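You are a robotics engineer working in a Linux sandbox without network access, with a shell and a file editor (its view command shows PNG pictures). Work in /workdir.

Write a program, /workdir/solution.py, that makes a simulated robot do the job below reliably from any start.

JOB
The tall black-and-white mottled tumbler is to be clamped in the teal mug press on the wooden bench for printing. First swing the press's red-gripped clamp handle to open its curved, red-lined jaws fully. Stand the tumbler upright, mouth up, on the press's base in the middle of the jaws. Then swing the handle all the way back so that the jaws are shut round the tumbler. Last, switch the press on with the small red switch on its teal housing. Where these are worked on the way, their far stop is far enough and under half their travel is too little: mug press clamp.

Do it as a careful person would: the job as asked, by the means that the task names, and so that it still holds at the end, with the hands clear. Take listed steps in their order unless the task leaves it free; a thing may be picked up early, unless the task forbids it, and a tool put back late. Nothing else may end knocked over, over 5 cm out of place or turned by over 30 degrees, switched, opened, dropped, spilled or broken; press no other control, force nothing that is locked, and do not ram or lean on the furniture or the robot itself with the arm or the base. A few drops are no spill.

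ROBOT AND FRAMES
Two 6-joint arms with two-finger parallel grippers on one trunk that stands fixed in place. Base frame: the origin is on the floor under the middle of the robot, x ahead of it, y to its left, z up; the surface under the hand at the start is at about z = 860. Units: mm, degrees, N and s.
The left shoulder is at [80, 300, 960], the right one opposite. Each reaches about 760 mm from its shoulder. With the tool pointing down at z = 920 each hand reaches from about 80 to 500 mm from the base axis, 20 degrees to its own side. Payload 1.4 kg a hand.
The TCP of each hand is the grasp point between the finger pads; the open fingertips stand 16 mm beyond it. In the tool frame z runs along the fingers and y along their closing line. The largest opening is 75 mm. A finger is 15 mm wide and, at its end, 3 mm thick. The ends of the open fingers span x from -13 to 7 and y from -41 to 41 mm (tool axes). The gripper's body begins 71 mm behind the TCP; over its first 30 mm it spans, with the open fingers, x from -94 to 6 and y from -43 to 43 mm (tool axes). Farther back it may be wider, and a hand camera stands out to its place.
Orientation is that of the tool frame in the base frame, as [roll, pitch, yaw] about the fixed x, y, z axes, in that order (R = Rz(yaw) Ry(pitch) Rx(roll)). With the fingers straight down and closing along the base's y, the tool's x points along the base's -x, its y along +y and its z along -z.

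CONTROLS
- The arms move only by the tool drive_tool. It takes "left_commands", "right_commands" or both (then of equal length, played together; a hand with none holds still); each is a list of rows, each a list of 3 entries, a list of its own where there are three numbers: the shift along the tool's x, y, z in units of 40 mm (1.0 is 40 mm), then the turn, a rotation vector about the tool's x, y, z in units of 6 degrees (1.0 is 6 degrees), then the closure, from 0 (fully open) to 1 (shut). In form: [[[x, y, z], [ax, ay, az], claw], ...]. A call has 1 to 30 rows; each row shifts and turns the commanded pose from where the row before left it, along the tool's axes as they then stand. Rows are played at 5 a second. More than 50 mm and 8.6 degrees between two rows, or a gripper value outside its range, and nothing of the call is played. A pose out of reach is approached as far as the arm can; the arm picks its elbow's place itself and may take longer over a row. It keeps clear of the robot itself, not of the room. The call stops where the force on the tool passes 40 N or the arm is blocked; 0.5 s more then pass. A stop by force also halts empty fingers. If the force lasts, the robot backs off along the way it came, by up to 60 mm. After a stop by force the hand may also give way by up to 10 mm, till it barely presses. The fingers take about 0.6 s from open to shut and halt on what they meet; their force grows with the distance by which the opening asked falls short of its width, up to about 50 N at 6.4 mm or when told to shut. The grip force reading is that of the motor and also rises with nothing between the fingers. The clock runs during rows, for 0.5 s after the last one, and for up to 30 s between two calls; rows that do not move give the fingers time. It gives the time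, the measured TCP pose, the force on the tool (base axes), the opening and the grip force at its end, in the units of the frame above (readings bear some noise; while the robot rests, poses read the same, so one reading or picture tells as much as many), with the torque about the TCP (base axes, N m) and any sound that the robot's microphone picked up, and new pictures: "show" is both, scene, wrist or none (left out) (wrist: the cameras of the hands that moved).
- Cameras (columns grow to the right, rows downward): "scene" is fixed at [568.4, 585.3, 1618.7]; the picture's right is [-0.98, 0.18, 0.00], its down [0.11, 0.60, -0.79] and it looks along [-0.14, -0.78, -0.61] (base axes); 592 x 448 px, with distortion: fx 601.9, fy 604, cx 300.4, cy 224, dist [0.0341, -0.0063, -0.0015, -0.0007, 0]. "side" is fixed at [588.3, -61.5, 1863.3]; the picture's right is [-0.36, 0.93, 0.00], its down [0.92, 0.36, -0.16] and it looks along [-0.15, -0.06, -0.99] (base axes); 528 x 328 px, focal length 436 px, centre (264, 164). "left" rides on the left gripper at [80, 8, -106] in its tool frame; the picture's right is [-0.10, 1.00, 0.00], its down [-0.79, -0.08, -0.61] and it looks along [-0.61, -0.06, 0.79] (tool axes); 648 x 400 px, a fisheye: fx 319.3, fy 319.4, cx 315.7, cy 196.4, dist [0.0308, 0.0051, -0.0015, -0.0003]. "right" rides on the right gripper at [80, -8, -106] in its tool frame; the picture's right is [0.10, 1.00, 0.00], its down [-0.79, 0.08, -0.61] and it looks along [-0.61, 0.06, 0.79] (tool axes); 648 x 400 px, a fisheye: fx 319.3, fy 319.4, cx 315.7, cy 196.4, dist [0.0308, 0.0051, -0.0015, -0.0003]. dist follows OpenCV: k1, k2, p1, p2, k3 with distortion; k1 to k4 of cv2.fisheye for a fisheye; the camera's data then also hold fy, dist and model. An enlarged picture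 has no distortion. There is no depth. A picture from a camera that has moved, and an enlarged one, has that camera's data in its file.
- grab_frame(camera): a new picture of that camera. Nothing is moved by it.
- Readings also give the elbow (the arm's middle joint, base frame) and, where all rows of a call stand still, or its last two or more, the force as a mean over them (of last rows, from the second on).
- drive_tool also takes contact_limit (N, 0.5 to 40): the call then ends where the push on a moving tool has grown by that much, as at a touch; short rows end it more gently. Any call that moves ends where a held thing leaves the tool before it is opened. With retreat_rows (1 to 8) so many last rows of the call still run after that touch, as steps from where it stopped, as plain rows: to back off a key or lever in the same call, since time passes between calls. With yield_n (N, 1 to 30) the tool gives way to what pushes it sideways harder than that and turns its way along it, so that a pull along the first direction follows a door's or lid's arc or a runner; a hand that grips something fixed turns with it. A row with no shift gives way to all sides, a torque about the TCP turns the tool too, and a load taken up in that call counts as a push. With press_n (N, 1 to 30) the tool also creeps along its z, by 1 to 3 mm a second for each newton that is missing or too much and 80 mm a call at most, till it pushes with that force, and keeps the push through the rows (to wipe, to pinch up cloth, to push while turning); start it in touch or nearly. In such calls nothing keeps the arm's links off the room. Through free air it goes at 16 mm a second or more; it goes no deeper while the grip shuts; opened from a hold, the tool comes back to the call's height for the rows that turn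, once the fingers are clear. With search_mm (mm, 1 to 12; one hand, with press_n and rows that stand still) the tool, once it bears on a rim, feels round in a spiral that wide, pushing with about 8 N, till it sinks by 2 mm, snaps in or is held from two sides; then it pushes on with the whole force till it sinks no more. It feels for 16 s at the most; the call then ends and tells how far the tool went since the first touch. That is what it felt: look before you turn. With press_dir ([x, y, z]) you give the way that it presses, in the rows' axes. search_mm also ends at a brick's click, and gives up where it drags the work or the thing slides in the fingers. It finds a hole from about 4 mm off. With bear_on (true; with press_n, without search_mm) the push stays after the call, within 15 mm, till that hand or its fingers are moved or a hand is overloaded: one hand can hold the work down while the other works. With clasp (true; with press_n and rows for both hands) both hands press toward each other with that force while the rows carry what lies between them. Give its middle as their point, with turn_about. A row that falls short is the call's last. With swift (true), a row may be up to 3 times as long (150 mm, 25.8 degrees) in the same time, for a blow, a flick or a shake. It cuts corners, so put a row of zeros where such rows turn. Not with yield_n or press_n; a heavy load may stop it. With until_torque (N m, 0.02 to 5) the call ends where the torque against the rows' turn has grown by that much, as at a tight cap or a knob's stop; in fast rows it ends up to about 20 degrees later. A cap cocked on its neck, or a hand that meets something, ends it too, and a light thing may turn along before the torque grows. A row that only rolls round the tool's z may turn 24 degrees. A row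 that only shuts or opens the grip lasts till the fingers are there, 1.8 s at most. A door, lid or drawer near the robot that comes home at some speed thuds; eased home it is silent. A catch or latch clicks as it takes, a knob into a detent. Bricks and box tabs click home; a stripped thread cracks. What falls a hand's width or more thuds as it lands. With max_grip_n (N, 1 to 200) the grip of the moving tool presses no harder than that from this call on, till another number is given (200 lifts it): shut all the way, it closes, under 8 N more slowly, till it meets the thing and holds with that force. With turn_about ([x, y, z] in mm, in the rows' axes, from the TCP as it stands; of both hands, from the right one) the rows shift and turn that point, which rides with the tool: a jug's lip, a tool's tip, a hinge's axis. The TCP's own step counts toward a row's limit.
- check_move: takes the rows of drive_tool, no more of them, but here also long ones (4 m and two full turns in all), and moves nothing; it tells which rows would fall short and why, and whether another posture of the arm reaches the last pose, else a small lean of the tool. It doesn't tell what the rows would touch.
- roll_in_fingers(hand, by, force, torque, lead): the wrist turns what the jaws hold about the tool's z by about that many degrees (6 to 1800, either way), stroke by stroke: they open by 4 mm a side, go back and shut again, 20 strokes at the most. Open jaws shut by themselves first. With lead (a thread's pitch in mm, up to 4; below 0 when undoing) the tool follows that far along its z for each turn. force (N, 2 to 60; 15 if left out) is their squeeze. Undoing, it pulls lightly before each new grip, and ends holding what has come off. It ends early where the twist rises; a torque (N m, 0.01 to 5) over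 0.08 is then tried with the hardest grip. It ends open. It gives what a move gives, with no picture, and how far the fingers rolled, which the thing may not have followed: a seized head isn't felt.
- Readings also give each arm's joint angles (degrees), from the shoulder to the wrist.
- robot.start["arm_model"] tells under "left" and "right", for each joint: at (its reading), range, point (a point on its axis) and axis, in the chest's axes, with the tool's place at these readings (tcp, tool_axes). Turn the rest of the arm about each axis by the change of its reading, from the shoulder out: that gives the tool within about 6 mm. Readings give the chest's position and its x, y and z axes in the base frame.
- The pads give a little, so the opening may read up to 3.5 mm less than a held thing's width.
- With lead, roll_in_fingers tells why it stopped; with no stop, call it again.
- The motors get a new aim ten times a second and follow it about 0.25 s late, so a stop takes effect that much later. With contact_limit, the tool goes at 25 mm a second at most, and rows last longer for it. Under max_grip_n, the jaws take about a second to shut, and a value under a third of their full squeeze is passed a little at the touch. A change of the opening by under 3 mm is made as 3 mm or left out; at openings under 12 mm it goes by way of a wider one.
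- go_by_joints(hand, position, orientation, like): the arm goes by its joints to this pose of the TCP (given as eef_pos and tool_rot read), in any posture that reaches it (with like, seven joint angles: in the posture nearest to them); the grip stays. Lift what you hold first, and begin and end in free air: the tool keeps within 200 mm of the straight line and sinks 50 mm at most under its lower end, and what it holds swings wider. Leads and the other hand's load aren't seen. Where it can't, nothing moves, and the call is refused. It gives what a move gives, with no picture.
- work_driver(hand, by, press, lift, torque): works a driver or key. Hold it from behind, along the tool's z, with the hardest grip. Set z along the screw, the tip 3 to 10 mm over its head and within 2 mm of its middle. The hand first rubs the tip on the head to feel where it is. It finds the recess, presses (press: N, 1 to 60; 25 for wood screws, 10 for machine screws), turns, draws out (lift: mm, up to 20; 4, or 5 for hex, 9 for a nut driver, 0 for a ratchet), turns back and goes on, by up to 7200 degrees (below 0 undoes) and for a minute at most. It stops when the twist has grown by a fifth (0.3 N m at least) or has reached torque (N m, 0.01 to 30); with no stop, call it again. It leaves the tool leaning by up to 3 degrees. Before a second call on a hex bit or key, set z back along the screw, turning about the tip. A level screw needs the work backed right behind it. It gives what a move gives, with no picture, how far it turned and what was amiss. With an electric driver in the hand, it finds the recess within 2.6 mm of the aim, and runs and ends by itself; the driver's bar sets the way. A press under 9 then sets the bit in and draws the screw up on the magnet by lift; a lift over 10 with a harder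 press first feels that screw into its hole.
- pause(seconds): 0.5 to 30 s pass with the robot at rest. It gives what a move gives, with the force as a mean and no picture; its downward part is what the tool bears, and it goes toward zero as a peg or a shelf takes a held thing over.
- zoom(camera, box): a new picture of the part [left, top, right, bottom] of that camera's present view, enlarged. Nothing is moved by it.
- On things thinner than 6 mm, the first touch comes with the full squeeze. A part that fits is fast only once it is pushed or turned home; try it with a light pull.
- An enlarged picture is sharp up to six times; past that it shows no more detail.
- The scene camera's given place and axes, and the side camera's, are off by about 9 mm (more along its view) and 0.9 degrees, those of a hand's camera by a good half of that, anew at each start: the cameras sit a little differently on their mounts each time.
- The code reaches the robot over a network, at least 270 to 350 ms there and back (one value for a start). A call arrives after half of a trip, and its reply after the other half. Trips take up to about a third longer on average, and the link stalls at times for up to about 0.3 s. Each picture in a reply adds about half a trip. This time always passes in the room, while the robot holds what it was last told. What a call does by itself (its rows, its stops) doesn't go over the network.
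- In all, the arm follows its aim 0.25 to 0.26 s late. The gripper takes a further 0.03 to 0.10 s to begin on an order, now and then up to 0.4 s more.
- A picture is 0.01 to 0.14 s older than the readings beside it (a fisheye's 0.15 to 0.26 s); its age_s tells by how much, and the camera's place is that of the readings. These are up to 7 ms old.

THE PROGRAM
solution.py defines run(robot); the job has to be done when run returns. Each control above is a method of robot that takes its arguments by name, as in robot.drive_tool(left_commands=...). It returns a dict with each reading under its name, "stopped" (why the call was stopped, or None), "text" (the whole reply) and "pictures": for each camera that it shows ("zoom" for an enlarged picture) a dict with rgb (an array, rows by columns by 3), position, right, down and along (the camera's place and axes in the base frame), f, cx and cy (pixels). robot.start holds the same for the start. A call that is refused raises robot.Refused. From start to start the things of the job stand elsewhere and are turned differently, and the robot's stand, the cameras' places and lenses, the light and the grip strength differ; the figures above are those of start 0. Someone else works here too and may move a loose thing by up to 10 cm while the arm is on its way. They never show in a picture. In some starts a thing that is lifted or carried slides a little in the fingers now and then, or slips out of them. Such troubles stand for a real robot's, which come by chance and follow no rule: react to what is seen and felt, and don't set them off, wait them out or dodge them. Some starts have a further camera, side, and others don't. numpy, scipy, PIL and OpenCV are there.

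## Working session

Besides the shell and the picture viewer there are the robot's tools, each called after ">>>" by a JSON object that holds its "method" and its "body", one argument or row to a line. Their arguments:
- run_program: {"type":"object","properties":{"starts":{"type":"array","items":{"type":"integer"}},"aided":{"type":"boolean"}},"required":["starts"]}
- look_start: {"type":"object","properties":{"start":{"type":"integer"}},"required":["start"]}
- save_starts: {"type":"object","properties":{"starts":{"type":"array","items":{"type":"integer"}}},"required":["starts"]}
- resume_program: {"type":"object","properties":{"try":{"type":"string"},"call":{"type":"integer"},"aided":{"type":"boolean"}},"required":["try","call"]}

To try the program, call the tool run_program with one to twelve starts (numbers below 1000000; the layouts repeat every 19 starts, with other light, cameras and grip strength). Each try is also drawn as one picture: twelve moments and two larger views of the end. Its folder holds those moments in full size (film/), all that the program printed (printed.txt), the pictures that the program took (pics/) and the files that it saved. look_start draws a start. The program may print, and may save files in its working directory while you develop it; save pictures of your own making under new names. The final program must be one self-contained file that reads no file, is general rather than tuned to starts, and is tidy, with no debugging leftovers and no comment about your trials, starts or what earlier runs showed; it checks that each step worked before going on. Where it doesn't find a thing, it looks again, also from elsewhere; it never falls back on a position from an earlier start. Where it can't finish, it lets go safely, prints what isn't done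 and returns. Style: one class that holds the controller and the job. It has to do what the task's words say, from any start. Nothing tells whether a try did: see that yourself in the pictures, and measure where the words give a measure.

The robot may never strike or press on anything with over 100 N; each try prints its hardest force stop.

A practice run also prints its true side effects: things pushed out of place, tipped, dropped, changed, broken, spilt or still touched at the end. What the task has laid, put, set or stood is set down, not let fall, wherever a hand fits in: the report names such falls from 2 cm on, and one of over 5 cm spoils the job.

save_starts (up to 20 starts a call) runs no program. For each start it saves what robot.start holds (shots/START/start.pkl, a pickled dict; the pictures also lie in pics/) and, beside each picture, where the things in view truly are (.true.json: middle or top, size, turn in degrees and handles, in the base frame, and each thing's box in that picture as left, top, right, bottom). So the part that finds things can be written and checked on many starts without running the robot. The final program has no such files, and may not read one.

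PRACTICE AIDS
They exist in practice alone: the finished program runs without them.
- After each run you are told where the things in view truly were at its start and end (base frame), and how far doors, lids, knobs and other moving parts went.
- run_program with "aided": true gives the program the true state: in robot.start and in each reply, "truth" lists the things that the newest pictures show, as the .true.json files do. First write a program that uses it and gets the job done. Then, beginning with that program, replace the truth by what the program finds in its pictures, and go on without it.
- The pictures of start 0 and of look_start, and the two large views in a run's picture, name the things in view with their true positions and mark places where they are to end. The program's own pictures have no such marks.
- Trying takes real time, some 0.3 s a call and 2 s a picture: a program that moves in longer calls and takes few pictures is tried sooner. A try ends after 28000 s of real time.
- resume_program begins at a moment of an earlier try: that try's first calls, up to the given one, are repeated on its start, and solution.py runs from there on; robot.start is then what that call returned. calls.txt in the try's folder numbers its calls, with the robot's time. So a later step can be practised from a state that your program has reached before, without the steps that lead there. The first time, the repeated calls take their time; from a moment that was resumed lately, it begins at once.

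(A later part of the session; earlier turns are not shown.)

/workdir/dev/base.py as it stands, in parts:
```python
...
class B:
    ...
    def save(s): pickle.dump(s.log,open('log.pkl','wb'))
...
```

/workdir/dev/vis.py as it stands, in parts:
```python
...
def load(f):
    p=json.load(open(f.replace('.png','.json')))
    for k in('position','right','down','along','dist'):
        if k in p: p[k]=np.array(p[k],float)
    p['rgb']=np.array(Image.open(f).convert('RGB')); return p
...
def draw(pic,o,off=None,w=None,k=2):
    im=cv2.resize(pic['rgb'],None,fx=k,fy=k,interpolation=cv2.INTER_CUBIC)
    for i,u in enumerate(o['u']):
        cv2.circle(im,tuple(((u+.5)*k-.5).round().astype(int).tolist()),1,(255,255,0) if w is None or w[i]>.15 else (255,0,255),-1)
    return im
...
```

View /tmp/a.png

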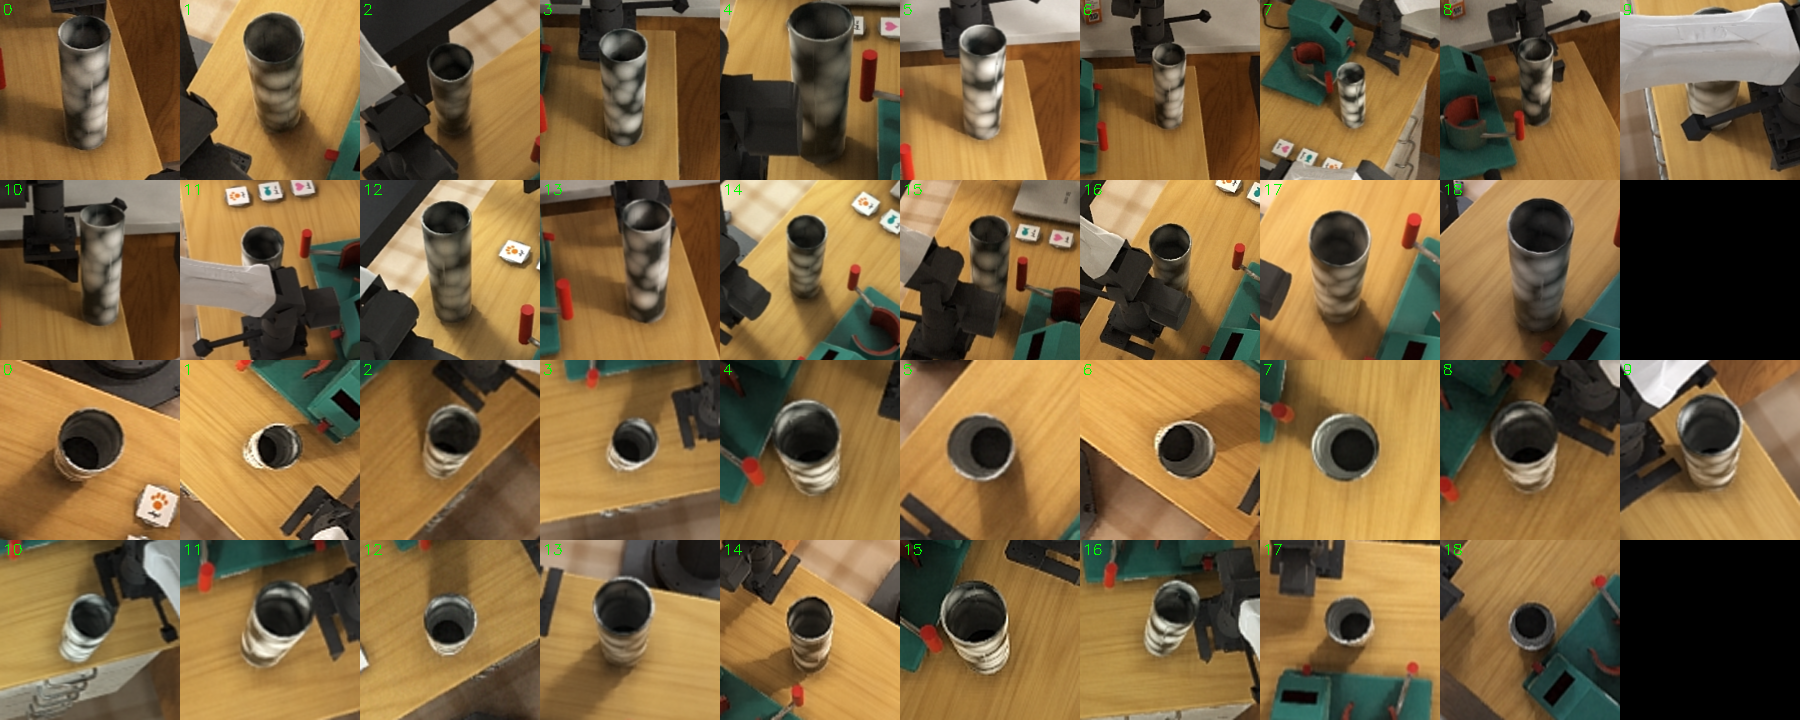

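```bash
cd /workdir; mkdir -p src; cat > src/a_head.py <<'E'
"""Clamp the tall tumbler in the mug press and switch the press on.

Shape models of the press, the tumbler and the fingers are matched to the edges in
the pictures. One Kalman filter holds where the things are together with the errors
of the cameras and of the hand's readings, so the right hand can be steered by sight.
Units are mm, degrees and N; a pose is a 4 x 4 matrix in the base frame.
"""
import itertools

import cv2
import numpy as np
from scipy.spatial import ConvexHull
from scipy.spatial.transform import Rotation

BENCH_Z = 860.0

# The press's own frame stands on the bench under the jaws, x toward the press's back.
BASE_TOP = 22.0
SEAT = np.array([0.5, -5.0, BASE_TOP])
HINGE = np.array([52.2, -9.2, 0.0])
HANDLE = np.array([-97.2, 54.8, 104.0])
JAW_TRAVEL = 40.0
SWITCH_PIVOT = np.array([-70.0, -128.0, 56.0])
SWITCH_TRAVEL = 44.0

CUP_HEIGHT, CUP_FOOT, CUP_MOUTH = 210.0, 33.8, 36.8
CUP_WEIGHT = 3.0
HOLD_HEIGHT, HOLD_PITCH = 115.0, 15.0

FULL_OPENING = 75.0
ARM_AXIS = {"right": np.array([60.0, -300.0, 960.0]), "left": np.array([60.0, 300.0, 960.0])}
SHOULDER_OFFSET, UPPER_ARM, FOREARM, FOREARM_BEND, WRIST_LINK = 20.0, 264.0, 252.2, 13.76, 74.0
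WRIST_IN_TOOL = np.array([-44.0, 0.0, -166.3])
JOINT_RANGE = np.array([[-148, 173], [-88, 118], [2, 175], [-88, 88], [2, 178], [-118, 118]])
JOINT_STIFFNESS = np.array([80, 80, 80, 12, 10.5, 10])  # N m per radian
JOINT_DEAD_BAND = np.array([0.2, 0.65, 0.75, 0.8, 0.35, 0.3])

# Balls (x, y, z, radius) in the tool frame that cover the hand.
HAND_BALLS = np.array(
    [(1, y, 8, 9) for y in (-39, 0, 39)] + [(-8, y, -15, 17) for y in (-41, 0, 41)]
    + [(x, y, -48, 22) for x in (-5, -35) for y in (-48, 0, 48)]
    + [(x, y, -85, 26) for x in (-15, -72) for y in (-22, 22)]
    + [(-44, 0, -120, 42), (-44, 0, -166, 42), (5, 0, -112, 12), (30, -3, -110, 12),
       (55, -6, -108, 12), (80, -8, -106, 20)], float)

# Layout of the filter's state.
PRESS, JAW, SWITCH, CUP = slice(0, 3), slice(3, 4), slice(4, 5), slice(5, 10)
HAND, MOUNT = slice(10, 16), slice(16, 22)
FIXED_CAMERAS = {"scene": slice(22, 28), "side": slice(28, 34)}
STATE_SIZE = 34
HAND_SPREAD = np.array([5, 5, 5, 2.5, 2.5, 2.5])

BODY, MOVING_JAW, LEVER, TUMBLER, TOOL, FINGER_A, FINGER_B = range(7)
PARTS = {"press": (BODY, MOVING_JAW, LEVER), "cup": (TUMBLER,), "fingers": (FINGER_A, FINGER_B)}
NOTHING, TEAL, RED, BLACK, MOTTLED, DARK, STEEL, UNSEEN = range(8)


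# ---------------------------------------------------------------- geometry

def unit(v):
    return v / np.linalg.norm(v, axis=-1, keepdims=True)


def ramp(value, low, high):
    return np.clip((value - low) / (high - low), 0, 1)


def turn(vector):
    return Rotation.from_rotvec(vector, degrees=True).as_matrix()


def turn_of(matrix):
    return Rotation.from_matrix(matrix).as_rotvec(degrees=True)


def pose(place=(0, 0, 0), rotation=np.eye(3)):
    place = np.asarray(place, float)
    result = np.zeros(place.shape[:-1] + (4, 4))
    result[..., :3, :3], result[..., :3, 3], result[..., 3, 3] = rotation, place, 1
    return result


def nudged(frame, error):
    """The frame shifted by error[:3] and turned about its origin by error[3:]."""
    return pose(frame[:3, 3] + error[:3], turn(error[3:]) @ frame[:3, :3])


def placed(frame, points):
    return np.asarray(points, float) @ frame[..., :3, :3].swapaxes(-1, -2) + frame[..., None, :3, 3]


def spot(frame, point):
    return frame[:3, :3] @ point + frame[:3, 3]


def heading(yaw, pitch=0.0):
    yaw, pitch = np.radians([yaw, pitch])
    return np.array([np.cos(yaw) * np.cos(pitch), np.sin(yaw) * np.cos(pitch), -np.sin(pitch)])


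def bearing(vector):
    return np.degrees(np.arctan2(vector[..., 1], vector[..., 0]))


def tool_pose(stance):
    """Stances are [x, y, z, yaw, pitch]: the fingers close level and point pitch below level."""
    stance = np.asarray(stance, float)
    angles = (stance[..., 3:] + [0, 90]).reshape(-1, 2)
    rotation = Rotation.from_euler("ZY", angles, degrees=True).as_matrix()
    return pose(stance[..., :3], rotation.reshape(stance.shape[:-1] + (3, 3)))


def stance_of(frame):
    yaw = bearing(frame[:3, 1]) - 90
    along = frame[:3, 2]
    pitch = np.degrees(np.arctan2(-along[2], along @ heading(yaw)))
    return np.r_[frame[:3, 3], (yaw + 180) % 360 - 180, pitch]


# ---------------------------------------------------------------- the arm

def joints_for(frames, side="right"):
    """Joint angles for a stack of tool poses, and by how many mm each is out of reach."""
    wrist = placed(frames, [WRIST_IN_TOOL])[:, 0] - ARM_AXIS[side]
    swing = bearing(wrist)
    in_plane = turn(np.outer(-swing, [0, 0, 1])) @ frames[:, :3, :3]
    tip, bend, roll = Rotation.from_matrix(in_plane).as_euler("YXZ").T
    tip = (tip + np.pi / 2) % (2 * np.pi) - np.pi / 2
    out = np.hypot(wrist[:, 0], wrist[:, 1]) - SHOULDER_OFFSET - WRIST_LINK * np.sin(tip)
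    up = wrist[:, 2] - WRIST_LINK * np.cos(tip)
    span = np.hypot(out, up)
    fold = np.arccos(np.clip((span**2 - UPPER_ARM**2 - FOREARM**2) / (2 * UPPER_ARM * FOREARM), -1, 1))
    shoulder = np.arctan2(out, up) - np.arctan2(FOREARM * np.sin(fold), UPPER_ARM + FOREARM * np.cos(fold))
    elbow = fold + np.radians(FOREARM_BEND)
    rest = np.degrees([shoulder, elbow, tip - shoulder - elbow, bend + np.pi / 2, roll])
    return np.column_stack([swing, *rest]), np.maximum(span - UPPER_ARM - FOREARM + 8, 0)


def arm_chain(joints, side="right"):
    """Tool poses for a stack of joint angles, with a point and the axis of every joint."""
    bend = np.radians(FOREARM_BEND)
    links = [(0, 0, 0), (SHOULDER_OFFSET, 0, 0), (0, 0, UPPER_ARM),
             (-FOREARM * np.sin(bend), 0, FOREARM * np.cos(bend)), (0, 0, WRIST_LINK), (0, 0, 0)]
    rotation, point = np.tile(np.eye(3), (len(joints), 1, 1)), ARM_AXIS[side]
    points, axes = [], []
    for link, axis, angle in zip(links, np.eye(3)[[2, 1, 1, 1, 0, 2]], (joints - [0, 0, 0, 0, 90, 0]).T):
        point = point + rotation @ link
        points.append(point)
        axes.append(rotation @ axis)
        rotation = rotation @ turn(np.outer(angle, axis))
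    return pose(point - rotation @ WRIST_IN_TOOL, rotation), np.stack(points, 1), np.stack(axes, 1)


def arm_balls(frames, side="right"):
    """Centres and radii of balls that cover the hand and then the arm, for a stack of poses."""
    _, points, axes = arm_chain(joints_for(frames, side)[0], side)
    share = np.linspace(0, 1, 7)[:, None]
    links = [points[:, None, i] * (1 - share) + points[:, None, i + 1] * share for i in (1, 2)]
    motor = points[:, None, 4] - 55 * axes[:, None, 4]
    centres = np.concatenate([placed(frames, HAND_BALLS[:, :3]), motor, *links], 1)
    return centres, np.r_[HAND_BALLS[:, 3], np.full(15, 38)]


# ---------------------------------------------------------------- shapes

def convex(part, colour, corners, rounding=0.0, step=5.0):
    """A convex piece: its planes, and points on its edges with their direction and two normals."""
    points = np.array(corners, float)
    if rounding:
        ball = unit(np.array([d for d in itertools.product((-1, 0, 1), repeat=3) if any(d)], float))
        points = (points[:, None] + rounding * ball).reshape(-1, 3)
    hull = ConvexHull(points)
    normals, edges = hull.equations[:, :3], []
    for i, (triangle, neighbours) in enumerate(zip(hull.simplices, hull.neighbors)):
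        for k, j in enumerate(neighbours):
            a, b = points[np.delete(triangle, k)]
            count = round(np.linalg.norm(b - a) / step)
            if j > i and normals[i] @ normals[j] < 0.9999:
                edges += [np.r_[a + (b - a) * (n + 0.5) / count, unit(b - a), normals[i], normals[j]]
                          for n in range(count)]
    return {"part": part, "colour": colour, "planes": np.unique(hull.equations.round(5), axis=0),
            "edges": np.reshape(edges, (-1, 12))}


def box(*spans):
    return list(itertools.product(*spans))


def arc(centre, radius, heights, angles):
    return [(centre[0] + radius * np.cos(a), centre[1] + radius * np.sin(a), z)
            for z in heights for a in np.radians(angles)]


def shapes():
    circle = np.arange(0, 360, 11.25)
    housing = [(-65, 20), (-65, 88.5), (1.8, 145.4), (105, 145.4), (105, 20)]
    display = [(-45.7, 112.1), (-25.4, 129.4), (-44.9, 111.1), (-24.6, 128.4)]
    pieces = [
        convex(BODY, TEAL, box((-72.6, 113.2), (-167.8, 87.6), (13, 14.6)), 7, 8),
        convex(BODY, TEAL, [(x, y, z) for x, z in housing for y in (-164.5, -91.2)], 5.1, 8),
        convex(BODY, BLACK, box((-70.3, -69), (-139.9, -116.1), (33.1, 78.6))),
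        convex(BODY, BLACK, [(x, y, z) for x, z in display for y in (-157.8, -98.2)]),
        convex(BODY, STEEL, arc(HINGE, 5, (22, 101), circle[::4])),
        convex(LEVER, RED, box((-19.3, 2), (-5.5, 5.5), (-2.2, 2.2)), 1.5, 2.5),
        convex(MOVING_JAW, RED, arc(HANDLE, 9.7, (49.8, 124.8), circle[::2]), step=3.5),
        convex(MOVING_JAW, STEEL, [(x, y + d, z) for x, y in ((-24, 33), (-92, 53))
                                   for d in (-5, 5) for z in (69, 81)]),
        convex(TUMBLER, MOTTLED, arc((0, 0), CUP_FOOT, [0], circle) + arc((0, 0), CUP_MOUTH, [CUP_HEIGHT], circle)),
        convex(TOOL, UNSEEN, box((-94, 22), (-70, 70), (-100, -52))),
    ]
    for part, first, last in ((BODY, -3, -131), (MOVING_JAW, 7, 133)):
        angles = np.linspace(first, last, 11)
        for pair in zip(angles, angles[1:]):
            for colour, radii, top in ((RED, (40.3, 45.8), 96), (STEEL, (45.8, 48.5), 98)):
                corners = [p for r in radii for p in arc((0.7, -9.8), r, (23.4, top), pair)]
                pieces.append(convex(part, colour, corners))
    sections = [(16, -4.6, 6.7, 2.7), (4, -15.6, 7.3, 4.3), (-12.8, -26.7, 8.2, 6.5), (-55, -54.5, 8.9, 23.3)]
    for part, side in ((FINGER_A, 1), (FINGER_B, -1)):
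        for group in (sections[:3], sections[2:]):
            corners = [(x, side * y, z) for z, back, front, thick in group for x in (back, front) for y in (0, thick)]
            pieces.append(convex(part, DARK, corners, step=2.5))
    return pieces


# ---------------------------------------------------------------- pictures

def to_pixels(picture, points):
    """Pixel places of points that are given in the camera's frame."""
    x, y, z = np.moveaxis(points, -1, 0)
    k = picture.get("dist", np.zeros(5))
    if picture.get("model") == "fisheye":
        radius = np.hypot(x, y) + 1e-9
        angle = np.arctan2(radius, z)
        scale = angle * np.polyval([k[3], k[2], k[1], k[0], 1], angle**2) / radius
        u, v = x * scale, y * scale
    else:
        a, b = x / np.maximum(z, 1e-3), y / np.maximum(z, 1e-3)
        s = np.minimum(a * a + b * b, 1)
        scale = np.polyval([k[4], k[1], k[0], 1], s)
        u = a * scale + 2 * k[2] * a * b + k[3] * (s + 2 * a * a)
        v = b * scale + 2 * k[3] * a * b + k[2] * (s + 2 * b * b)
    return np.stack([picture["cx"] + picture["f"] * u, picture["cy"] + picture.get("fy", picture["f"]) * v], -1)


def in_picture(picture, pixels):
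    height, width = picture["rgb"].shape[:2]
    return ((pixels > 3) & (pixels < (width - 4, height - 4))).all(-1)


def colours_at(picture, pixels):
    grid = pixels.reshape(len(pixels), -1, 2).astype(np.float32)
    found = cv2.remap(picture["smooth"], grid, None, cv2.INTER_LINEAR, borderMode=cv2.BORDER_REPLICATE)
    return found.reshape(pixels.shape[:-1] + (3,))


def tealness(rgb):
    r, g, b = np.moveaxis(rgb, -1, 0)
    return ramp((g - r) / (g + 12), 0.12, 0.3) * ramp(b / (g + 1), 0.5, 0.65) * ramp(b / (g + 1), 1.5, 1.25)


def redness(rgb):
    r, g, b = np.moveaxis(rgb, -1, 0)
    return ramp((r - g) / (r + 10), 0.42, 0.56) * ramp((g - b) / (r + 10), 0.26, 0.18)


def warmth(rgb):
    return np.log((rgb[..., 0] + 10) / (rgb[..., 2] + 10))


def greyness(rgb):
    return ramp(warmth(rgb), 0.7, 0.4) * (1 - tealness(rgb))


def border_fit(colour, inside, outside):
    """How well colours on both sides of each outline point suit the piece that it bounds."""
    fit = np.zeros(inside.shape[:-1])
    for kind in np.unique(colour):
        a, b = inside[colour == kind], outside[colour == kind]
        if kind == TEAL:
            value = tealness(a) * (1 - tealness(b))
        elif kind == RED:
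            value = redness(a) * (1 - redness(b))
        elif kind == BLACK:
            value = tealness(b) * (1 - tealness(a)) * (1 - redness(a))
        elif kind == DARK:
            value = ramp(b.mean(-1) / (a.mean(-1) + 5), 1.2, 1.6) * ramp(a.mean(-1), 120, 90)
        else:
            coloured = np.maximum(ramp(warmth(b) - warmth(a), 0.1, 0.3), tealness(b))
            unlike = ramp(np.abs(np.log((b.mean(-1) + 10) / (a.mean(-1) + 10))), 0.05, 0.3)
            value = ramp(warmth(a), 0.85, 0.6) * (1 - tealness(a)) * np.maximum(coloured, 0.5 * unlike)
        fit[colour == kind] = value
    return fit


def best_shift(picture, outline, span):
    """The shift of the whole outline in the picture that suits the colours best."""
    step = max(span / 12, 1.5)
    shifts = np.array(box(*[np.arange(-span, span + step / 2, step)] * 2))
    pixels, normals = outline["pixels"][:, None] + shifts, outline["normals"][:, None]
    score = sum(border_fit(outline["colour"], colours_at(picture, pixels - gap * normals),
                           colours_at(picture, pixels + gap * normals)).mean(0) for gap in (step, 2.5 * step))
    return shifts[np.argmax(score - 0.1 * (shifts**2).sum(1) / span**2)], step


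def nearest_edges(picture, outline, spread):
    """For each outline point, the distance outward to the likeliest edge and its strength."""
    reach = int(2 * np.max(spread)) + 1
    normals = outline["normals"][:, None]
    line = outline["pixels"][:, None] + np.arange(-reach - 3, reach + 4)[:, None] * normals
    colours = sum(colours_at(picture, line + k * normals[..., ::-1] * [-1, 1]) for k in (-1.5, 0, 1.5)) / 3
    slope = np.linalg.norm(colours[:, 4:-2] - colours[:, 2:-4], axis=2)
    peak = (slope[:, 1:-1] >= slope[:, :-2]) & (slope[:, 1:-1] >= slope[:, 2:])
    strength = peak * (border_fit(outline["colour"], colours[:, :-6], colours[:, 6:]) * slope / (slope + 12))[:, 1:-1]
    offsets, rows = np.arange(1 - reach, reach), np.arange(len(slope))
    best = np.argmax(strength * np.exp(-0.5 * (offsets / np.reshape(spread, (-1, 1)))**2), axis=1)
    before, top, after = (slope[rows, best + k] for k in range(3))
    fraction = np.clip(0.5 * (before - after) / np.minimum(before - 2 * top + after, -1e-6), -0.5, 0.5)
    return offsets[best] + fraction, strength[rows, best]


E
cat > src/b_see.py <<'E'
class MugPressJob:
    """Sees the press and the tumbler, steers the right arm and does the job's four steps."""

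    class Failed(Exception):
        """A step could not be done."""

    def __init__(self, robot):
        self.robot = robot
        self.readings = dict(robot.start)
        self.pieces = shapes()
        self.state = np.zeros(STATE_SIZE)
        self.covariance = np.zeros((STATE_SIZE, STATE_SIZE))
        self.restart(HAND, 0, HAND_SPREAD)
        self.restart(MOUNT, 0, [4.5, 4.5, 4.5, 0.4, 0.4, 0.4])
        for entries in FIXED_CAMERAS.values():
            self.restart(entries, 0, [7, 7, 7, 0.7, 0.7, 0.7])
        self.known = set()
        self.held = None
        self.command = self.read_pose()
        self.claw = 0.0
        self.load = 0.0
        self.drag = np.zeros(6)
        self.dead_band = np.array([JOINT_DEAD_BAND, JOINT_DEAD_BAND])
        self.random = np.random.default_rng(0)

    # ------------------------------------------------------------ what is believed

    def restart(self, entries, value, spread):
        self.state[entries] = value
        self.covariance[entries, :] = self.covariance[:, entries] = 0
        self.loosen(entries, spread)

    def loosen(self, entries, spread):
        index = np.arange(STATE_SIZE)[entries]
        self.covariance[index, index] += np.square(spread)

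    def read_pose(self, side="right"):
        rotation = Rotation.from_euler("xyz", self.readings[side + "_tool_rot"], degrees=True)
        return pose(self.readings[side + "_eef_pos"], rotation.as_matrix())

    def frames(self, state=None):
        """The poses of all parts, in the order of their numbers."""
        state = self.state if state is None else state
        x, y, yaw = state[PRESS]
        body = pose((x, y, BENCH_Z), turn([0, 0, yaw]))
        jaw = body @ pose(HINGE, turn([0, 0, -state[JAW][0]])) @ pose(-HINGE)
        lever = body @ pose(SWITCH_PIVOT, turn([0, state[SWITCH][0] - SWITCH_TRAVEL / 2, 0]))
        tool = nudged(self.read_pose(), state[HAND])
        cup = pose(state[CUP][:3], turn([*state[CUP][3:], 0]))
        if self.held is not None:
            cup = tool @ self.held @ cup
        half = self.readings["right_opening"] / 2
        return np.array([body, jaw, lever, cup, tool, tool @ pose((0, half, 0)), tool @ pose((0, -half, 0))])

    def camera(self, picture, state=None):
        state = self.state if state is None else state
        if picture["name"] in FIXED_CAMERAS:
            return nudged(picture["pose"], state[FIXED_CAMERAS[picture["name"]]])
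        read = self.read_pose()
        return nudged(read, state[HAND]) @ nudged(np.linalg.inv(read) @ picture["pose"], state[MOUNT])

    def pixels(self, picture, points):
        """Where points of the room lie in a picture, and whether the robot leaves them in view."""
        camera = self.camera(picture)
        local = (points - camera[:3, 3]) @ camera[:3, :3]
        pixels = to_pixels(picture, local)
        seen = in_picture(picture, pixels) & (local[..., 2] > 15)
        if picture["name"] in FIXED_CAMERAS:
            distance = np.linalg.norm(local, axis=-1)
            for side, tool in (("right", self.frames()[TOOL]), ("left", self.read_pose("left"))):
                centres, radii = arm_balls(tool[None], side)
                for centre, radius in zip((centres[0] - camera[:3, 3]) @ camera[:3, :3], radii):
                    along = local @ centre / distance
                    seen &= (along > distance) | (centre @ centre - along**2 > (radius + 4)**2)
        return pixels, seen

    # ------------------------------------------------------------ matching shapes to pictures

    def shown(self):
        return [piece for piece in self.pieces if piece["part"] >= TOOL
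                or any(piece["part"] in PARTS[thing] for thing in self.known)]

    def cast(self, frames, eye, rays):
        """Distance to the first piece on each ray, and that piece's colour."""
        pieces = self.shown()
        inverse = np.linalg.inv(frames)
        planes = np.vstack([piece["planes"] @ inverse[piece["part"]] for piece in pieces])
        first = np.cumsum([0] + [len(piece["planes"]) for piece in pieces[:-1]])
        slope = rays @ planes[:, :3].T + 1e-12
        meet = -(planes[:, :3] @ eye + planes[:, 3]) / slope
        enter = np.maximum.reduceat(np.where(slope < 0, meet, -np.inf), first, 1)
        leave = np.minimum.reduceat(np.where(slope > 0, meet, np.inf), first, 1)
        enter[(enter > leave) | (enter < 0)] = np.inf
        colour = np.array([piece["colour"] for piece in pieces])[enter.argmin(1)]
        return enter.min(1), np.where(np.isfinite(enter.min(1)), colour, NOTHING)

    def outline(self, picture, state, parts):
        """Points on the borders of these parts that the camera should see."""
        frames, camera = self.frames(state), self.camera(picture, state)
        eye, found = camera[:3, 3], []
        for piece in self.pieces:
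            if piece["part"] in parts and piece["colour"] < STEEL:
                frame, edges = frames[piece["part"]], piece["edges"]
                sight = edges[:, :3] - (eye - frame[:3, 3]) @ frame[:3, :3]
                edges = edges[((sight * edges[:, 6:9]).sum(1) < 0) != ((sight * edges[:, 9:]).sum(1) < 0)]
                found.append(np.column_stack([placed(frame, edges[:, :3]), edges[:, 3:6] @ frame[:3, :3].T, edges[:, :3],
                                              np.tile([piece["part"], piece["colour"]], (len(edges), 1))]))
        found = np.vstack(found)
        found = found[self.pixels(picture, found[:, :3])[1]]
        points, tangents, colour = found[:, :3], found[:, 3:6], found[:, 10]
        rays, distance = unit(points - eye), np.linalg.norm(points - eye, axis=1)
        across = unit(np.cross(rays, tangents))
        left, right = (self.cast(frames, eye, rays + k * 1.5 / picture["f"] * across)[1] for k in (-1, 1))
        across[right == colour] *= -1
        beyond = np.where(right == colour, left, right)
        keep = ((left == colour) != (right == colour)) & (self.cast(frames, eye, rays)[0] > distance - 1.5)
        keep &= (beyond != UNSEEN) & (beyond != DARK) & ~((colour == TEAL) & (beyond != NOTHING))
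        pixels, ahead, aside = (to_pixels(picture, (points + 0.1 * d - eye) @ camera[:3, :3])
                                for d in (0, tangents, across))
        normals = unit(ahead - pixels)[:, ::-1] * [-1, 1]
        normals *= np.sign(((aside - pixels) * normals).sum(1))[:, None]
        outline = {"local": found[:, 6:9], "part": found[:, 9].astype(int), "colour": colour,
                   "pixels": pixels, "normals": normals, "distance": distance}
        return {key: value[keep] for key, value in outline.items()}

    def sensitivity(self, picture, state, outline):
        """How each outline point moves in the picture with each entry of the state."""
        def project(at):
            frames = np.linalg.inv(self.camera(picture, at)) @ self.frames(at)
            return to_pixels(picture, placed(frames[outline["part"]], outline["local"][:, None])[:, 0])
        middle = project(state)
        return np.stack([(project(state + step) - middle) / 0.02 for step in 0.02 * np.eye(STATE_SIZE)], -1)

    def match(self, picture, thing):
        """Update the belief by a thing's edges: True if they fit, False if not, None if out of view."""
        state, covariance = self.state.copy(), self.covariance
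        for stage, widest in enumerate((None, 9, 6, 3, 2, 1.5)):
            outline = self.outline(picture, state, PARTS[thing])
            if len(outline["part"]) < 20:
                return None if stage == 0 else False
            motion = self.sensitivity(picture, state, outline)
            rows = np.einsum("np,nps->ns", outline["normals"], motion)
            spread = np.sqrt(np.einsum("ns,st,nt->n", rows, self.covariance, rows))
            if stage == 0:
                span = min(3 * np.percentile(spread, 80), 120)
                if span < 8:
                    continue
                shift, noise = best_shift(picture, outline, span)
                offsets, strength, noise = outline["normals"] @ shift, np.ones(len(rows)), 3 * noise
            else:
                offsets, strength = nearest_edges(picture, outline, np.clip(2 * spread, 1.5, widest))
                noise = np.hypot(widest / 3, 0.4 * picture["f"] / outline["distance"])
            wanted, misfit = offsets + rows @ (state - self.state), offsets
            for _ in range(4):
                weight = 0.15 * strength * (strength > 0.12) / (noise**2 + misfit**2)
                information = rows.T @ (weight[:, None] * rows)
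                covariance = np.linalg.solve(np.eye(STATE_SIZE) + self.covariance @ information, self.covariance)
                change = covariance @ rows.T @ (weight * wanted)
                misfit = wanted - rows @ change
            state = self.state + change
        fitting = (strength > 0.12) & (np.abs(misfit) < 2 * noise)
        picture[thing] = fitting.mean(), len(fitting)
        if fitting.mean() < 0.45:
            return False
        self.state, self.covariance = state, (covariance + covariance.T) / 2
        return True

    def scan(self, pictures, entries, part, values):
        """Set a joint of the press to the value at which its red part suits the pictures best."""
        scores = np.zeros(len(values))
        for picture, (i, value) in itertools.product(pictures, enumerate(values)):
            state = self.state.copy()
            state[entries] = value
            outline = self.outline(picture, state, (part,))
            if len(outline["part"]):
                offsets, strength = nearest_edges(picture, outline, 3)
                scores[i] += (strength * np.exp(-(offsets / 4)**2) - 0.1).sum()
        self.restart(entries, values[scores.argmax()], values[1] - values[0])
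        return scores.max() > 3

    # ------------------------------------------------------------ searching the bench

    def search_press(self, pictures):
        """Try all places and turns of the press: its corners must be teal and its grips red."""
        step, margin = 6, 40
        xs, ys = np.arange(150, 1150, step), np.arange(-750, 650, step)
        marks = [(p, tealness) for p in box((-72, 20, 112), (-166, -40, 86), [18])
                 + box((5, 102), (-160, -95), [143]) + box([-62], (-160, -95), [85])]
        marks += [((*HANDLE[:2], z), redness) for z in (70, 110)]
        layers = {}
        for (_, _, z), kind in marks:
            if z not in layers:
                points = np.stack(np.broadcast_arrays(xs[:, None], ys, BENCH_Z + z), -1)
                views = [self.pixels(picture, points) + (picture,) for picture in pictures]
                layers[z] = sum(cv2.blur(np.where(seen, kind(colours_at(picture, pixels)) - 0.5, 0), (3, 3))
                                for pixels, seen, picture in views)
        best = (0.0, None)
        for yaw in range(-45, 46, 3):
            score = 0
            for point, _ in marks:
                i, j = margin + np.round(turn([0, 0, yaw])[:2] @ point / step).astype(int)
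                score = score + layers[point[2]][i:i + len(xs) - 2 * margin, j:j + len(ys) - 2 * margin]
            i, j = np.unravel_index(score.argmax(), score.shape)
            if score[i, j] > best[0]:
                best = score[i, j], (xs[margin + i], ys[margin + j], yaw)
        if best[0] < 0.12 * len(marks):
            return False
        self.restart(PRESS, best[1], [15, 15, 4])
        self.known.add("press")
        if not any([self.match(picture, "press") for picture in pictures]):
            self.known.remove("press")
        return "press" in self.known

    def cup_evidence(self, picture, feet):
        """For each place of the foot, how much the picture shows a grey, mottled column there."""
        eye = self.camera(picture)[:3, 3]
        toward = unit((eye - feet) * [1, 1, 0])[:, None]
        aside, up = np.cross(toward, [0, 0, 1]), np.array([0, 0, 1])
        inner = np.array(box(np.linspace(15, 195, 9), (-26, 0, 26), [0]) + box([200], [0], (-26, 26)) + [(15, 0, 26)])
        outer = np.array(box(np.linspace(10, 210, 9), (-46, 46), [0]) + [(214, 0, -48), (-4, 0, 46)])
        samples = []
        for table in (inner, outer):
            pixels, seen = self.pixels(picture, feet[:, None] + table[:, :1] * up + table[:, 1:2] * aside
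                                       + table[:, 2:] * toward)
            colours = colours_at(picture, pixels)
            samples.append((greyness(colours), seen, np.log(colours.mean(-1) + 10)))
        (grey, seen, light), (grey_around, seen_around, _) = samples
        count = seen.sum(1) + 1e-3
        mean = (light * seen).sum(1) / count
        mottling = ramp((np.abs(light - mean[:, None]) * seen).sum(1) / count, 0.08, 0.22)
        filled = ramp((grey * seen).sum(1) / count, 0.55, 0.95)
        apart = ((1 - grey_around) * seen_around).sum(1) / len(outer)
        return (filled * (0.3 + 0.7 * mottling) * (0.4 + apart) - 0.3) * count / len(inner)

    def search_cup(self, pictures, near=None):
        """Look for the standing tumbler all over the arm's reach, or within 15 cm of a place."""
        xs, ys = np.arange(250, 790, 7.0), np.arange(-480, 240, 7.0)
        feet = np.stack(np.broadcast_arrays(xs[:, None], ys, BENCH_Z), -1)
        score = sum(cv2.dilate(self.cup_evidence(picture, feet.reshape(-1, 3)).reshape(feet.shape[:2]), np.ones((2, 2)))
                    for picture in pictures)
        if near is not None:
            score[np.linalg.norm((feet - near)[..., :2], axis=-1) > 150] = -1
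        index = np.unravel_index(score.argmax(), score.shape)
        self.last_score = score[index]
        self.known.discard("cup")
        if score[index] < 0.25:
            return False
        self.restart(CUP, [*(feet[index] - [3.5, 3.5, 0]), 0, 0], [10, 10, 0.3, 0.1, 0.1])
        self.known.add("cup")
        if not any([self.match(picture, "cup") for picture in pictures]):
            self.known.remove("cup")
        return "cup" in self.known

    def unpack(self, reply):
        """The pictures of a reply from the fixed cameras and the right hand, made ready for use."""
        pictures = []
        for name in ("side", "scene", "right"):
            if name in reply.get("pictures", {}):
                picture = dict(reply["pictures"][name], name=name)
                u, _, v = np.linalg.svd(np.column_stack([picture[k] for k in ("right", "down", "along")]))
                picture["pose"] = pose(picture["position"], u @ v)
                picture["smooth"] = cv2.GaussianBlur(np.asarray(picture["rgb"], np.float32), (0, 0), 0.7)
                pictures.append(picture)
        return pictures

E
cat > dev/off1.py <<'E'
import sys,pickle,json,time,types
exec(open('src/a_head.py').read()+open('src/b_see.py').read())
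from PIL import Image
np.set_printoptions(precision=1,suppress=True,linewidth=200)
for s in range(19):
    st=pickle.load(open(f'shots/{s}/start.pkl','rb')); T={}
    for c in('scene','side','right','left'):
        for t in json.load(open(f'shots/{s}/pics/000_{c}.true.json'))['things']: T[t['name']]=t
    line='%2d'%s
    for cams in(('side','scene'),('scene',)):
        t0=time.time(); j=MugPressJob(types.SimpleNamespace(start=st)); P=j.unpack(st); f=j.match(P[-1],'fingers'); fx=[p for p in P if p['name'] in cams]
        a=j.search_press(fx); b=j.search_cup(fx)
        cu=T['mug press cuff']['top'] if 'mug press cuff' in T else [690,-160]
        line+=' | P %s %s %s C %s %.2f %s %s'%(a,j.state[PRESS]-[cu[0],cu[1],0],[round(float(p.get('press',[0])[0]),2) for p in fx],b,j.last_score,j.state[CUP][:2]-T['tall tumbler']['centre'][:2],[round(float(p.get('cup',[0])[0]),2) for p in fx])
    print(line,'F %.2f %.1fs'%(P[-1]['fingers'][0],time.time()-t0))
q,_=joints_for(j.read_pose()[None]); print(q,st['right_joint angles'],arm_chain(q)[0]-j.read_pose())
E
python dev/off1.py
```

```text
 0 | P True [ 5.9 -8.1 -0. ] [0.81, 0.9] C True 2.15 [ 4.4 -7.3] [0.72, 0.85] | P True [ 5.6 -8.1  0.1] [0.9] C True 1.05 [ 4.9 -7.7] [0.87] F 1.00 0.7s
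 1 | P True [-1.8  3.4 -0.2] [0.79, 0.83] C True 1.86 [-2.3  2.8] [0.74, 0.53] | P True [-7.6 12.7  0.1] [0.85] C True 0.85 [-15.5  26.9] [0.61] F 0.75 0.6s
 2 | P True [ 4.8  0.3 -0.5] [0.81, 0.81] C True 1.27 [4.4 2.2] [0.93, 0.54] | P True [ 5.1  3.1 -1. ] [0.8] C False 0.51 [-120.5 -240.5] [0.16] F 0.95 0.7s
 3 | P True [ 3.6 -3.   0.2] [0.76, 0.85] C True 2.05 [ 3.1 -5.6] [0.79, 0.7] | P True [8.5 0.6 0.3] [0.85] C True 0.99 [ 8.4 -1.2] [0.68] F 0.99 0.6s
 4 | P True [1.3 7.7 0. ] [0.78, 0.75] C True 1.85 [0.4 7.2] [0.84, 0.76] | P True [4.3 2.7 0.2] [0.74] C True 0.86 [ 3.6 53.3] [0.46] F 0.97 0.7s
 5 | P True [ 3.4  4.3 -0.1] [0.76, 0.91] C True 1.98 [2.2 3.2] [0.96, 0.9] | P True [5.2 4.5 0. ] [0.91] C True 1.00 [4.  3.6] [0.9] F 0.85 0.7s
 6 | P True [4.7 1.4 0.3] [0.78, 0.9] C True 1.89 [ 2.7 -5.8] [0.82, 0.76] | P True [-2.  -0.8 -0.1] [0.89] C True 0.79 [ -3.8 -12. ] [0.8] F 0.85 0.6s
 7 | P True [-2.6  5.8 -0.2] [0.78, 0.84] C True 2.17 [-2.4  6.5] [0.91, 0.91] | P True [-13.7  16.6  -0.8] [0.85] C True 1.07 [-11.6  16.7] [0.93] F 0.99 0.6s
 8 | P True [-6.   6.2 -0.1] [0.83, 0.82] C True 1.94 [-5.6  3. ] [0.7, 0.61] | P True [-15.8   4.8  -0.7] [0.82] C True 0.91 [-16.7   4.8] [0.6] F 0.99 0.6s
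 9 | P True [ 2.7 -0.8 -0.3] [0.84, 0.82] C True 0.88 [ 4.2 -0.6] [0.66, 0.0] | P True [ 4.8  4.5 -0.6] [0.81] C False 0.56 [-116.5  175.5] [0.3] F 0.97 0.5s
10 | P True [-9.4 -2.3 -0. ] [0.77, 0.88] C True 1.91 [-10.2  -3.3] [0.82, 0.69] | P True [-23.  -13.   -0.7] [0.88] C True 0.78 [-24.8 -10.7] [0.72] F 0.87 0.6s
11 | P True [-3.7  2.6  0.2] [0.83, 0.8] C True 1.36 [-4.9  1. ] [0.84, 0.84] | P True [-16.6   2.1   1. ] [0.78] C True 0.54 [-183.9  135.8] [0.45] F 0.95 0.6s
12 | P True [-4.7  7.8  0.6] [0.79, 0.81] C True 1.84 [-6.1  4.7] [0.82, 0.72] | P True [-10.7  13.4   1. ] [0.8] C True 0.75 [-12.7   8.9] [0.72] F 0.97 0.6s
13 | P True [-8.8  3.5  0.1] [0.77, 0.81] C True 2.08 [-23.    2.3] [0.53, 0.18] | P True [-20.3   8.1  -0.4] [0.81] C True 1.05 [-23.5   1.2] [0.82] F 1.00 0.6s
14 | P True [-8.3  3.7 -0.1] [0.63, 0.78] C True 1.70 [-8.9  4.3] [0.82, 0.65] | P True [-14.5   3.8   0. ] [0.77] C True 0.93 [-16.9   7.3] [0.66] F 0.98 0.5s
15 | P True [ 3.7  6.7 -0.1] [0.82, 0.83] C True 1.88 [3.5 5.7] [0.86, 0.7] | P True [-5.9  3.7  0.3] [0.83] C True 0.91 [-12.6  29.1] [0.7] F 1.00 0.6s
16 | P True [ 5.3 -5.3 -0.5] [0.81, 0.84] C True 1.40 [ 4.  -4.8] [0.87, 0.82] | P True [ 1.1 -7.3 -0.6] [0.85] C True 0.54 [-10.   13.4] [0.62] F 0.88 0.6s
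17 | P True [-5.5  6.  -0.3] [0.58, 0.86] C True 2.00 [-6.   2.7] [0.88, 0.41] | P True [-8.4 -0.1 -0.6] [0.86] C True 0.98 [-9.6  4.4] [0.63] F 1.00 0.6s
18 | P True [10.5 -0.9 -0.3] [0.68, 0.87] C True 2.05 [ 9.1 -0.2] [0.84, 0.72] | P True [15.9 -0.3 -0.8] [0.86] C True 1.04 [13.8  2.1] [0.74] F 0.98 0.6s
[[  0.2   8.  118.4  53.7  90.5   0.1]] [0.2, 8.0, 0.0, 118.5, 53.7, 90.5, 0.1] [[[-0.  0.  0.  0.]
  [ 0.  0. -0.  0.]
  [-0. -0. -0.  0.]
  [ 0.  0.  0.  0.]]]
```

```bash
cd /workdir; cat > dev/draw.py <<'E'
from PIL import Image
def overlay(j,pic,k=1,parts=(0,1,2,3,5,6)):
    im=cv2.resize(np.ascontiguousarray(pic['rgb']),None,fx=k,fy=k,interpolation=cv2.INTER_CUBIC)
    parts=[p for p in parts if (p>3 and pic['name']=='right') or any(p in PARTS[t] for t in j.known)]
    if not parts: return im
    o=j.outline(pic,j.state,parts)
    if len(o['part']):
        off,w=nearest_edges(pic,o,1.5)
        for u,a,b in zip(o['pixels'],off,w): cv2.circle(im,tuple(((u+.5)*k-.5).round().astype(int).tolist()),1 if k>1.5 else 0,(0,255,0) if b>.12 and abs(a)<1.6 else (255,0,255),-1)
    return im
E
cat > dev/off2.py <<'E'
import sys,pickle,json,time,types
exec(open('src/a_head.py').read()+open('src/b_see.py').read()+open('dev/draw.py').read())
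ims=[]
for s,cams,show in((13,('side','scene'),0),(4,('scene',),0),(11,('scene',),0),(15,('scene',),0),(1,('scene',),0),(17,('side','scene'),1)):
    st=pickle.load(open(f'shots/{s}/start.pkl','rb')); j=MugPressJob(types.SimpleNamespace(start=st)); P=j.unpack(st); fx=[p for p in P if p['name'] in cams]
    j.search_press(fx); j.search_cup(fx); j.known.add('cup'); p=fx[show]; im=overlay(j,p,2)
    u=j.pixels(p,j.state[CUP][None,:3]+[0,0,105])[0][0]*2
    ims.append(cv2.getRectSubPix(im,(420,420),tuple(u.tolist())))
Image.fromarray(np.vstack([np.hstack(ims[:3]),np.hstack(ims[3:])])).save('/tmp/a.png')
E
python dev/off2.py
```

```text
(no output)
```

View /tmp/a.png

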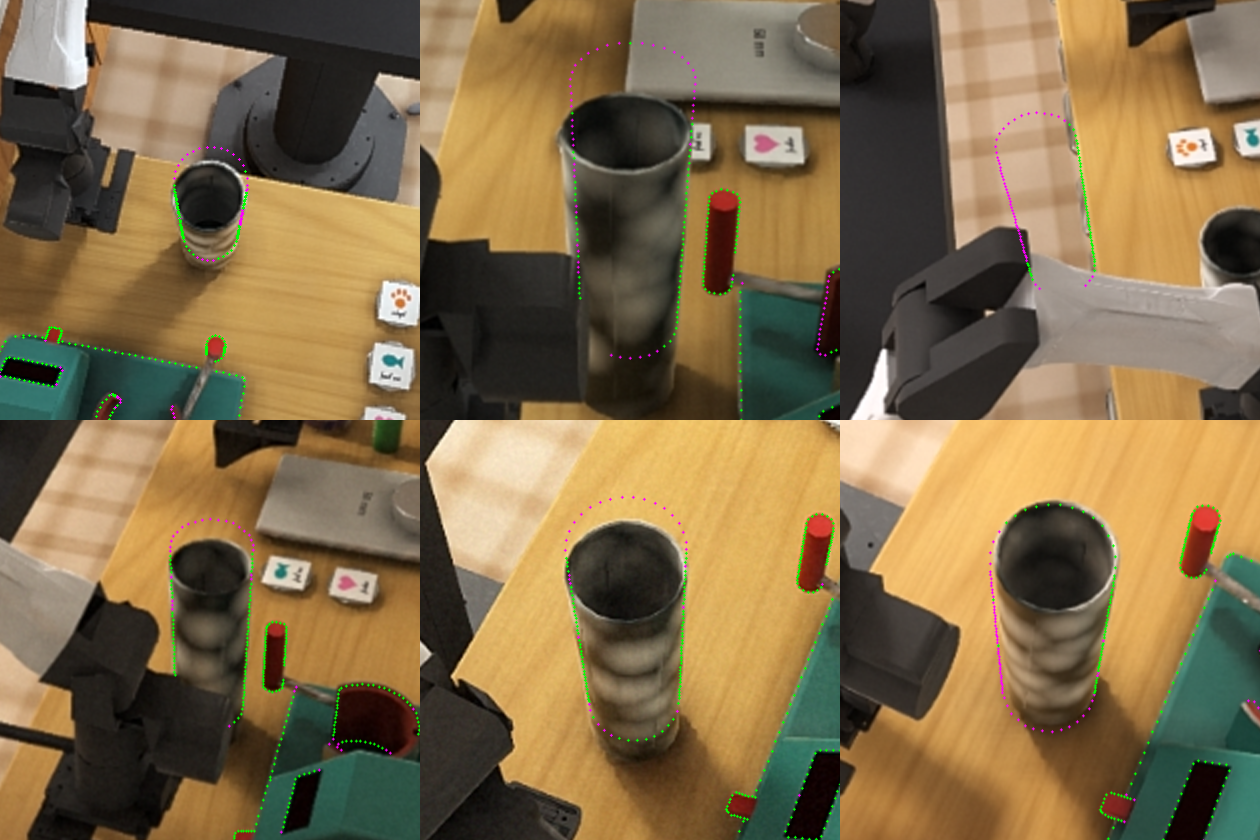

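```bash
cd /workdir; cat > /tmp/t.py <<'E'
import sys,pickle,json,time,types
exec(open('src/a_head.py').read()+open('src/b_see.py').read()+open('dev/draw.py').read())
np.set_printoptions(precision=2,suppress=True,linewidth=200)
bs=best_shift
def best_shift(p,o,span):
    r=bs(p,o,span); print('  shift',len(o['part']),round(span,1),r); return r
for s in(1,4,15,13):
    st=pickle.load(open(f'shots/{s}/start.pkl','rb')); j=MugPressJob(types.SimpleNamespace(start=st)); P=j.unpack(st); fx=[P[0] if s==13 else P[1]]
    j.search_press(fx); m=j.match; j.match=lambda p,t:(print(s,'before',j.state[CUP]),m(p,t))[1]; j.search_cup(fx); print('after',j.state[CUP]); 
    p=fx[0]; ft=j.state[CUP][:3]; eye=j.camera(p)[:3,3]; pts=ft+unit((eye-ft)*[1,1,0])*34+np.arange(-40,200,20)[:,None]*[0,0,1.]
    print(warmth(colours_at(p,j.pixels(p,pts)[0])))
E
python /tmp/t.py
```

```text
  shift 274 45.7 (array([0.  , 3.81]), np.float64(3.8112624365132803))
1 before [ 435.5 -203.5  860.     0.     0. ]
  shift 116 29.3 (array([ 2.44, 19.55]), np.float64(2.4431510884200387))
after [ 442.55 -211.06  860.      0.      0.  ]
[0.76 0.58 0.46 0.41 0.46 0.43 0.32 0.41 0.33 0.33 0.55 0.1 ]
  shift 232 56.0 (array([ 0.  , -9.33]), np.float64(4.666873716767325))
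4 before [533.5 -91.5 860.    0.    0. ]
  shift 106 31.8 (array([ 2.65, 26.53]), np.float64(2.6530249375949957))
after [537.62 -95.72 860.     0.     0.  ]
[0.61 0.55 0.53 0.35 0.33 0.3  0.27 0.24 0.24 0.25 0.24 0.12]
  shift 248 40.2 (array([ 3.35, -0.  ]), np.float64(3.350077938304119))
15 before [470.5 -98.5 860.    0.    0. ]
  shift 98 23.1 (array([1.93, 9.64]), np.float64(1.9282791996867017))
after [ 473.44 -100.88  860.     -0.      0.01]
[0.2  0.19 0.2  0.24 0.19 0.34 0.35 0.35 0.3  0.31 0.29 0.27]
  shift 347 30.3 (array([0., 0.]), np.float64(2.5217219928894234))
13 before [ 449.5 -147.5  860.     0.     0. ]
  shift 116 18.9 (array([-0.  ,  1.57]), np.float64(1.5726768250500218))
after [ 440.61 -148.9   860.      0.     -0.01]
[ 0.45  0.41  0.37  0.43  0.47  0.41  0.39  0.53  0.22 -0.03  0.04  0.04]
```

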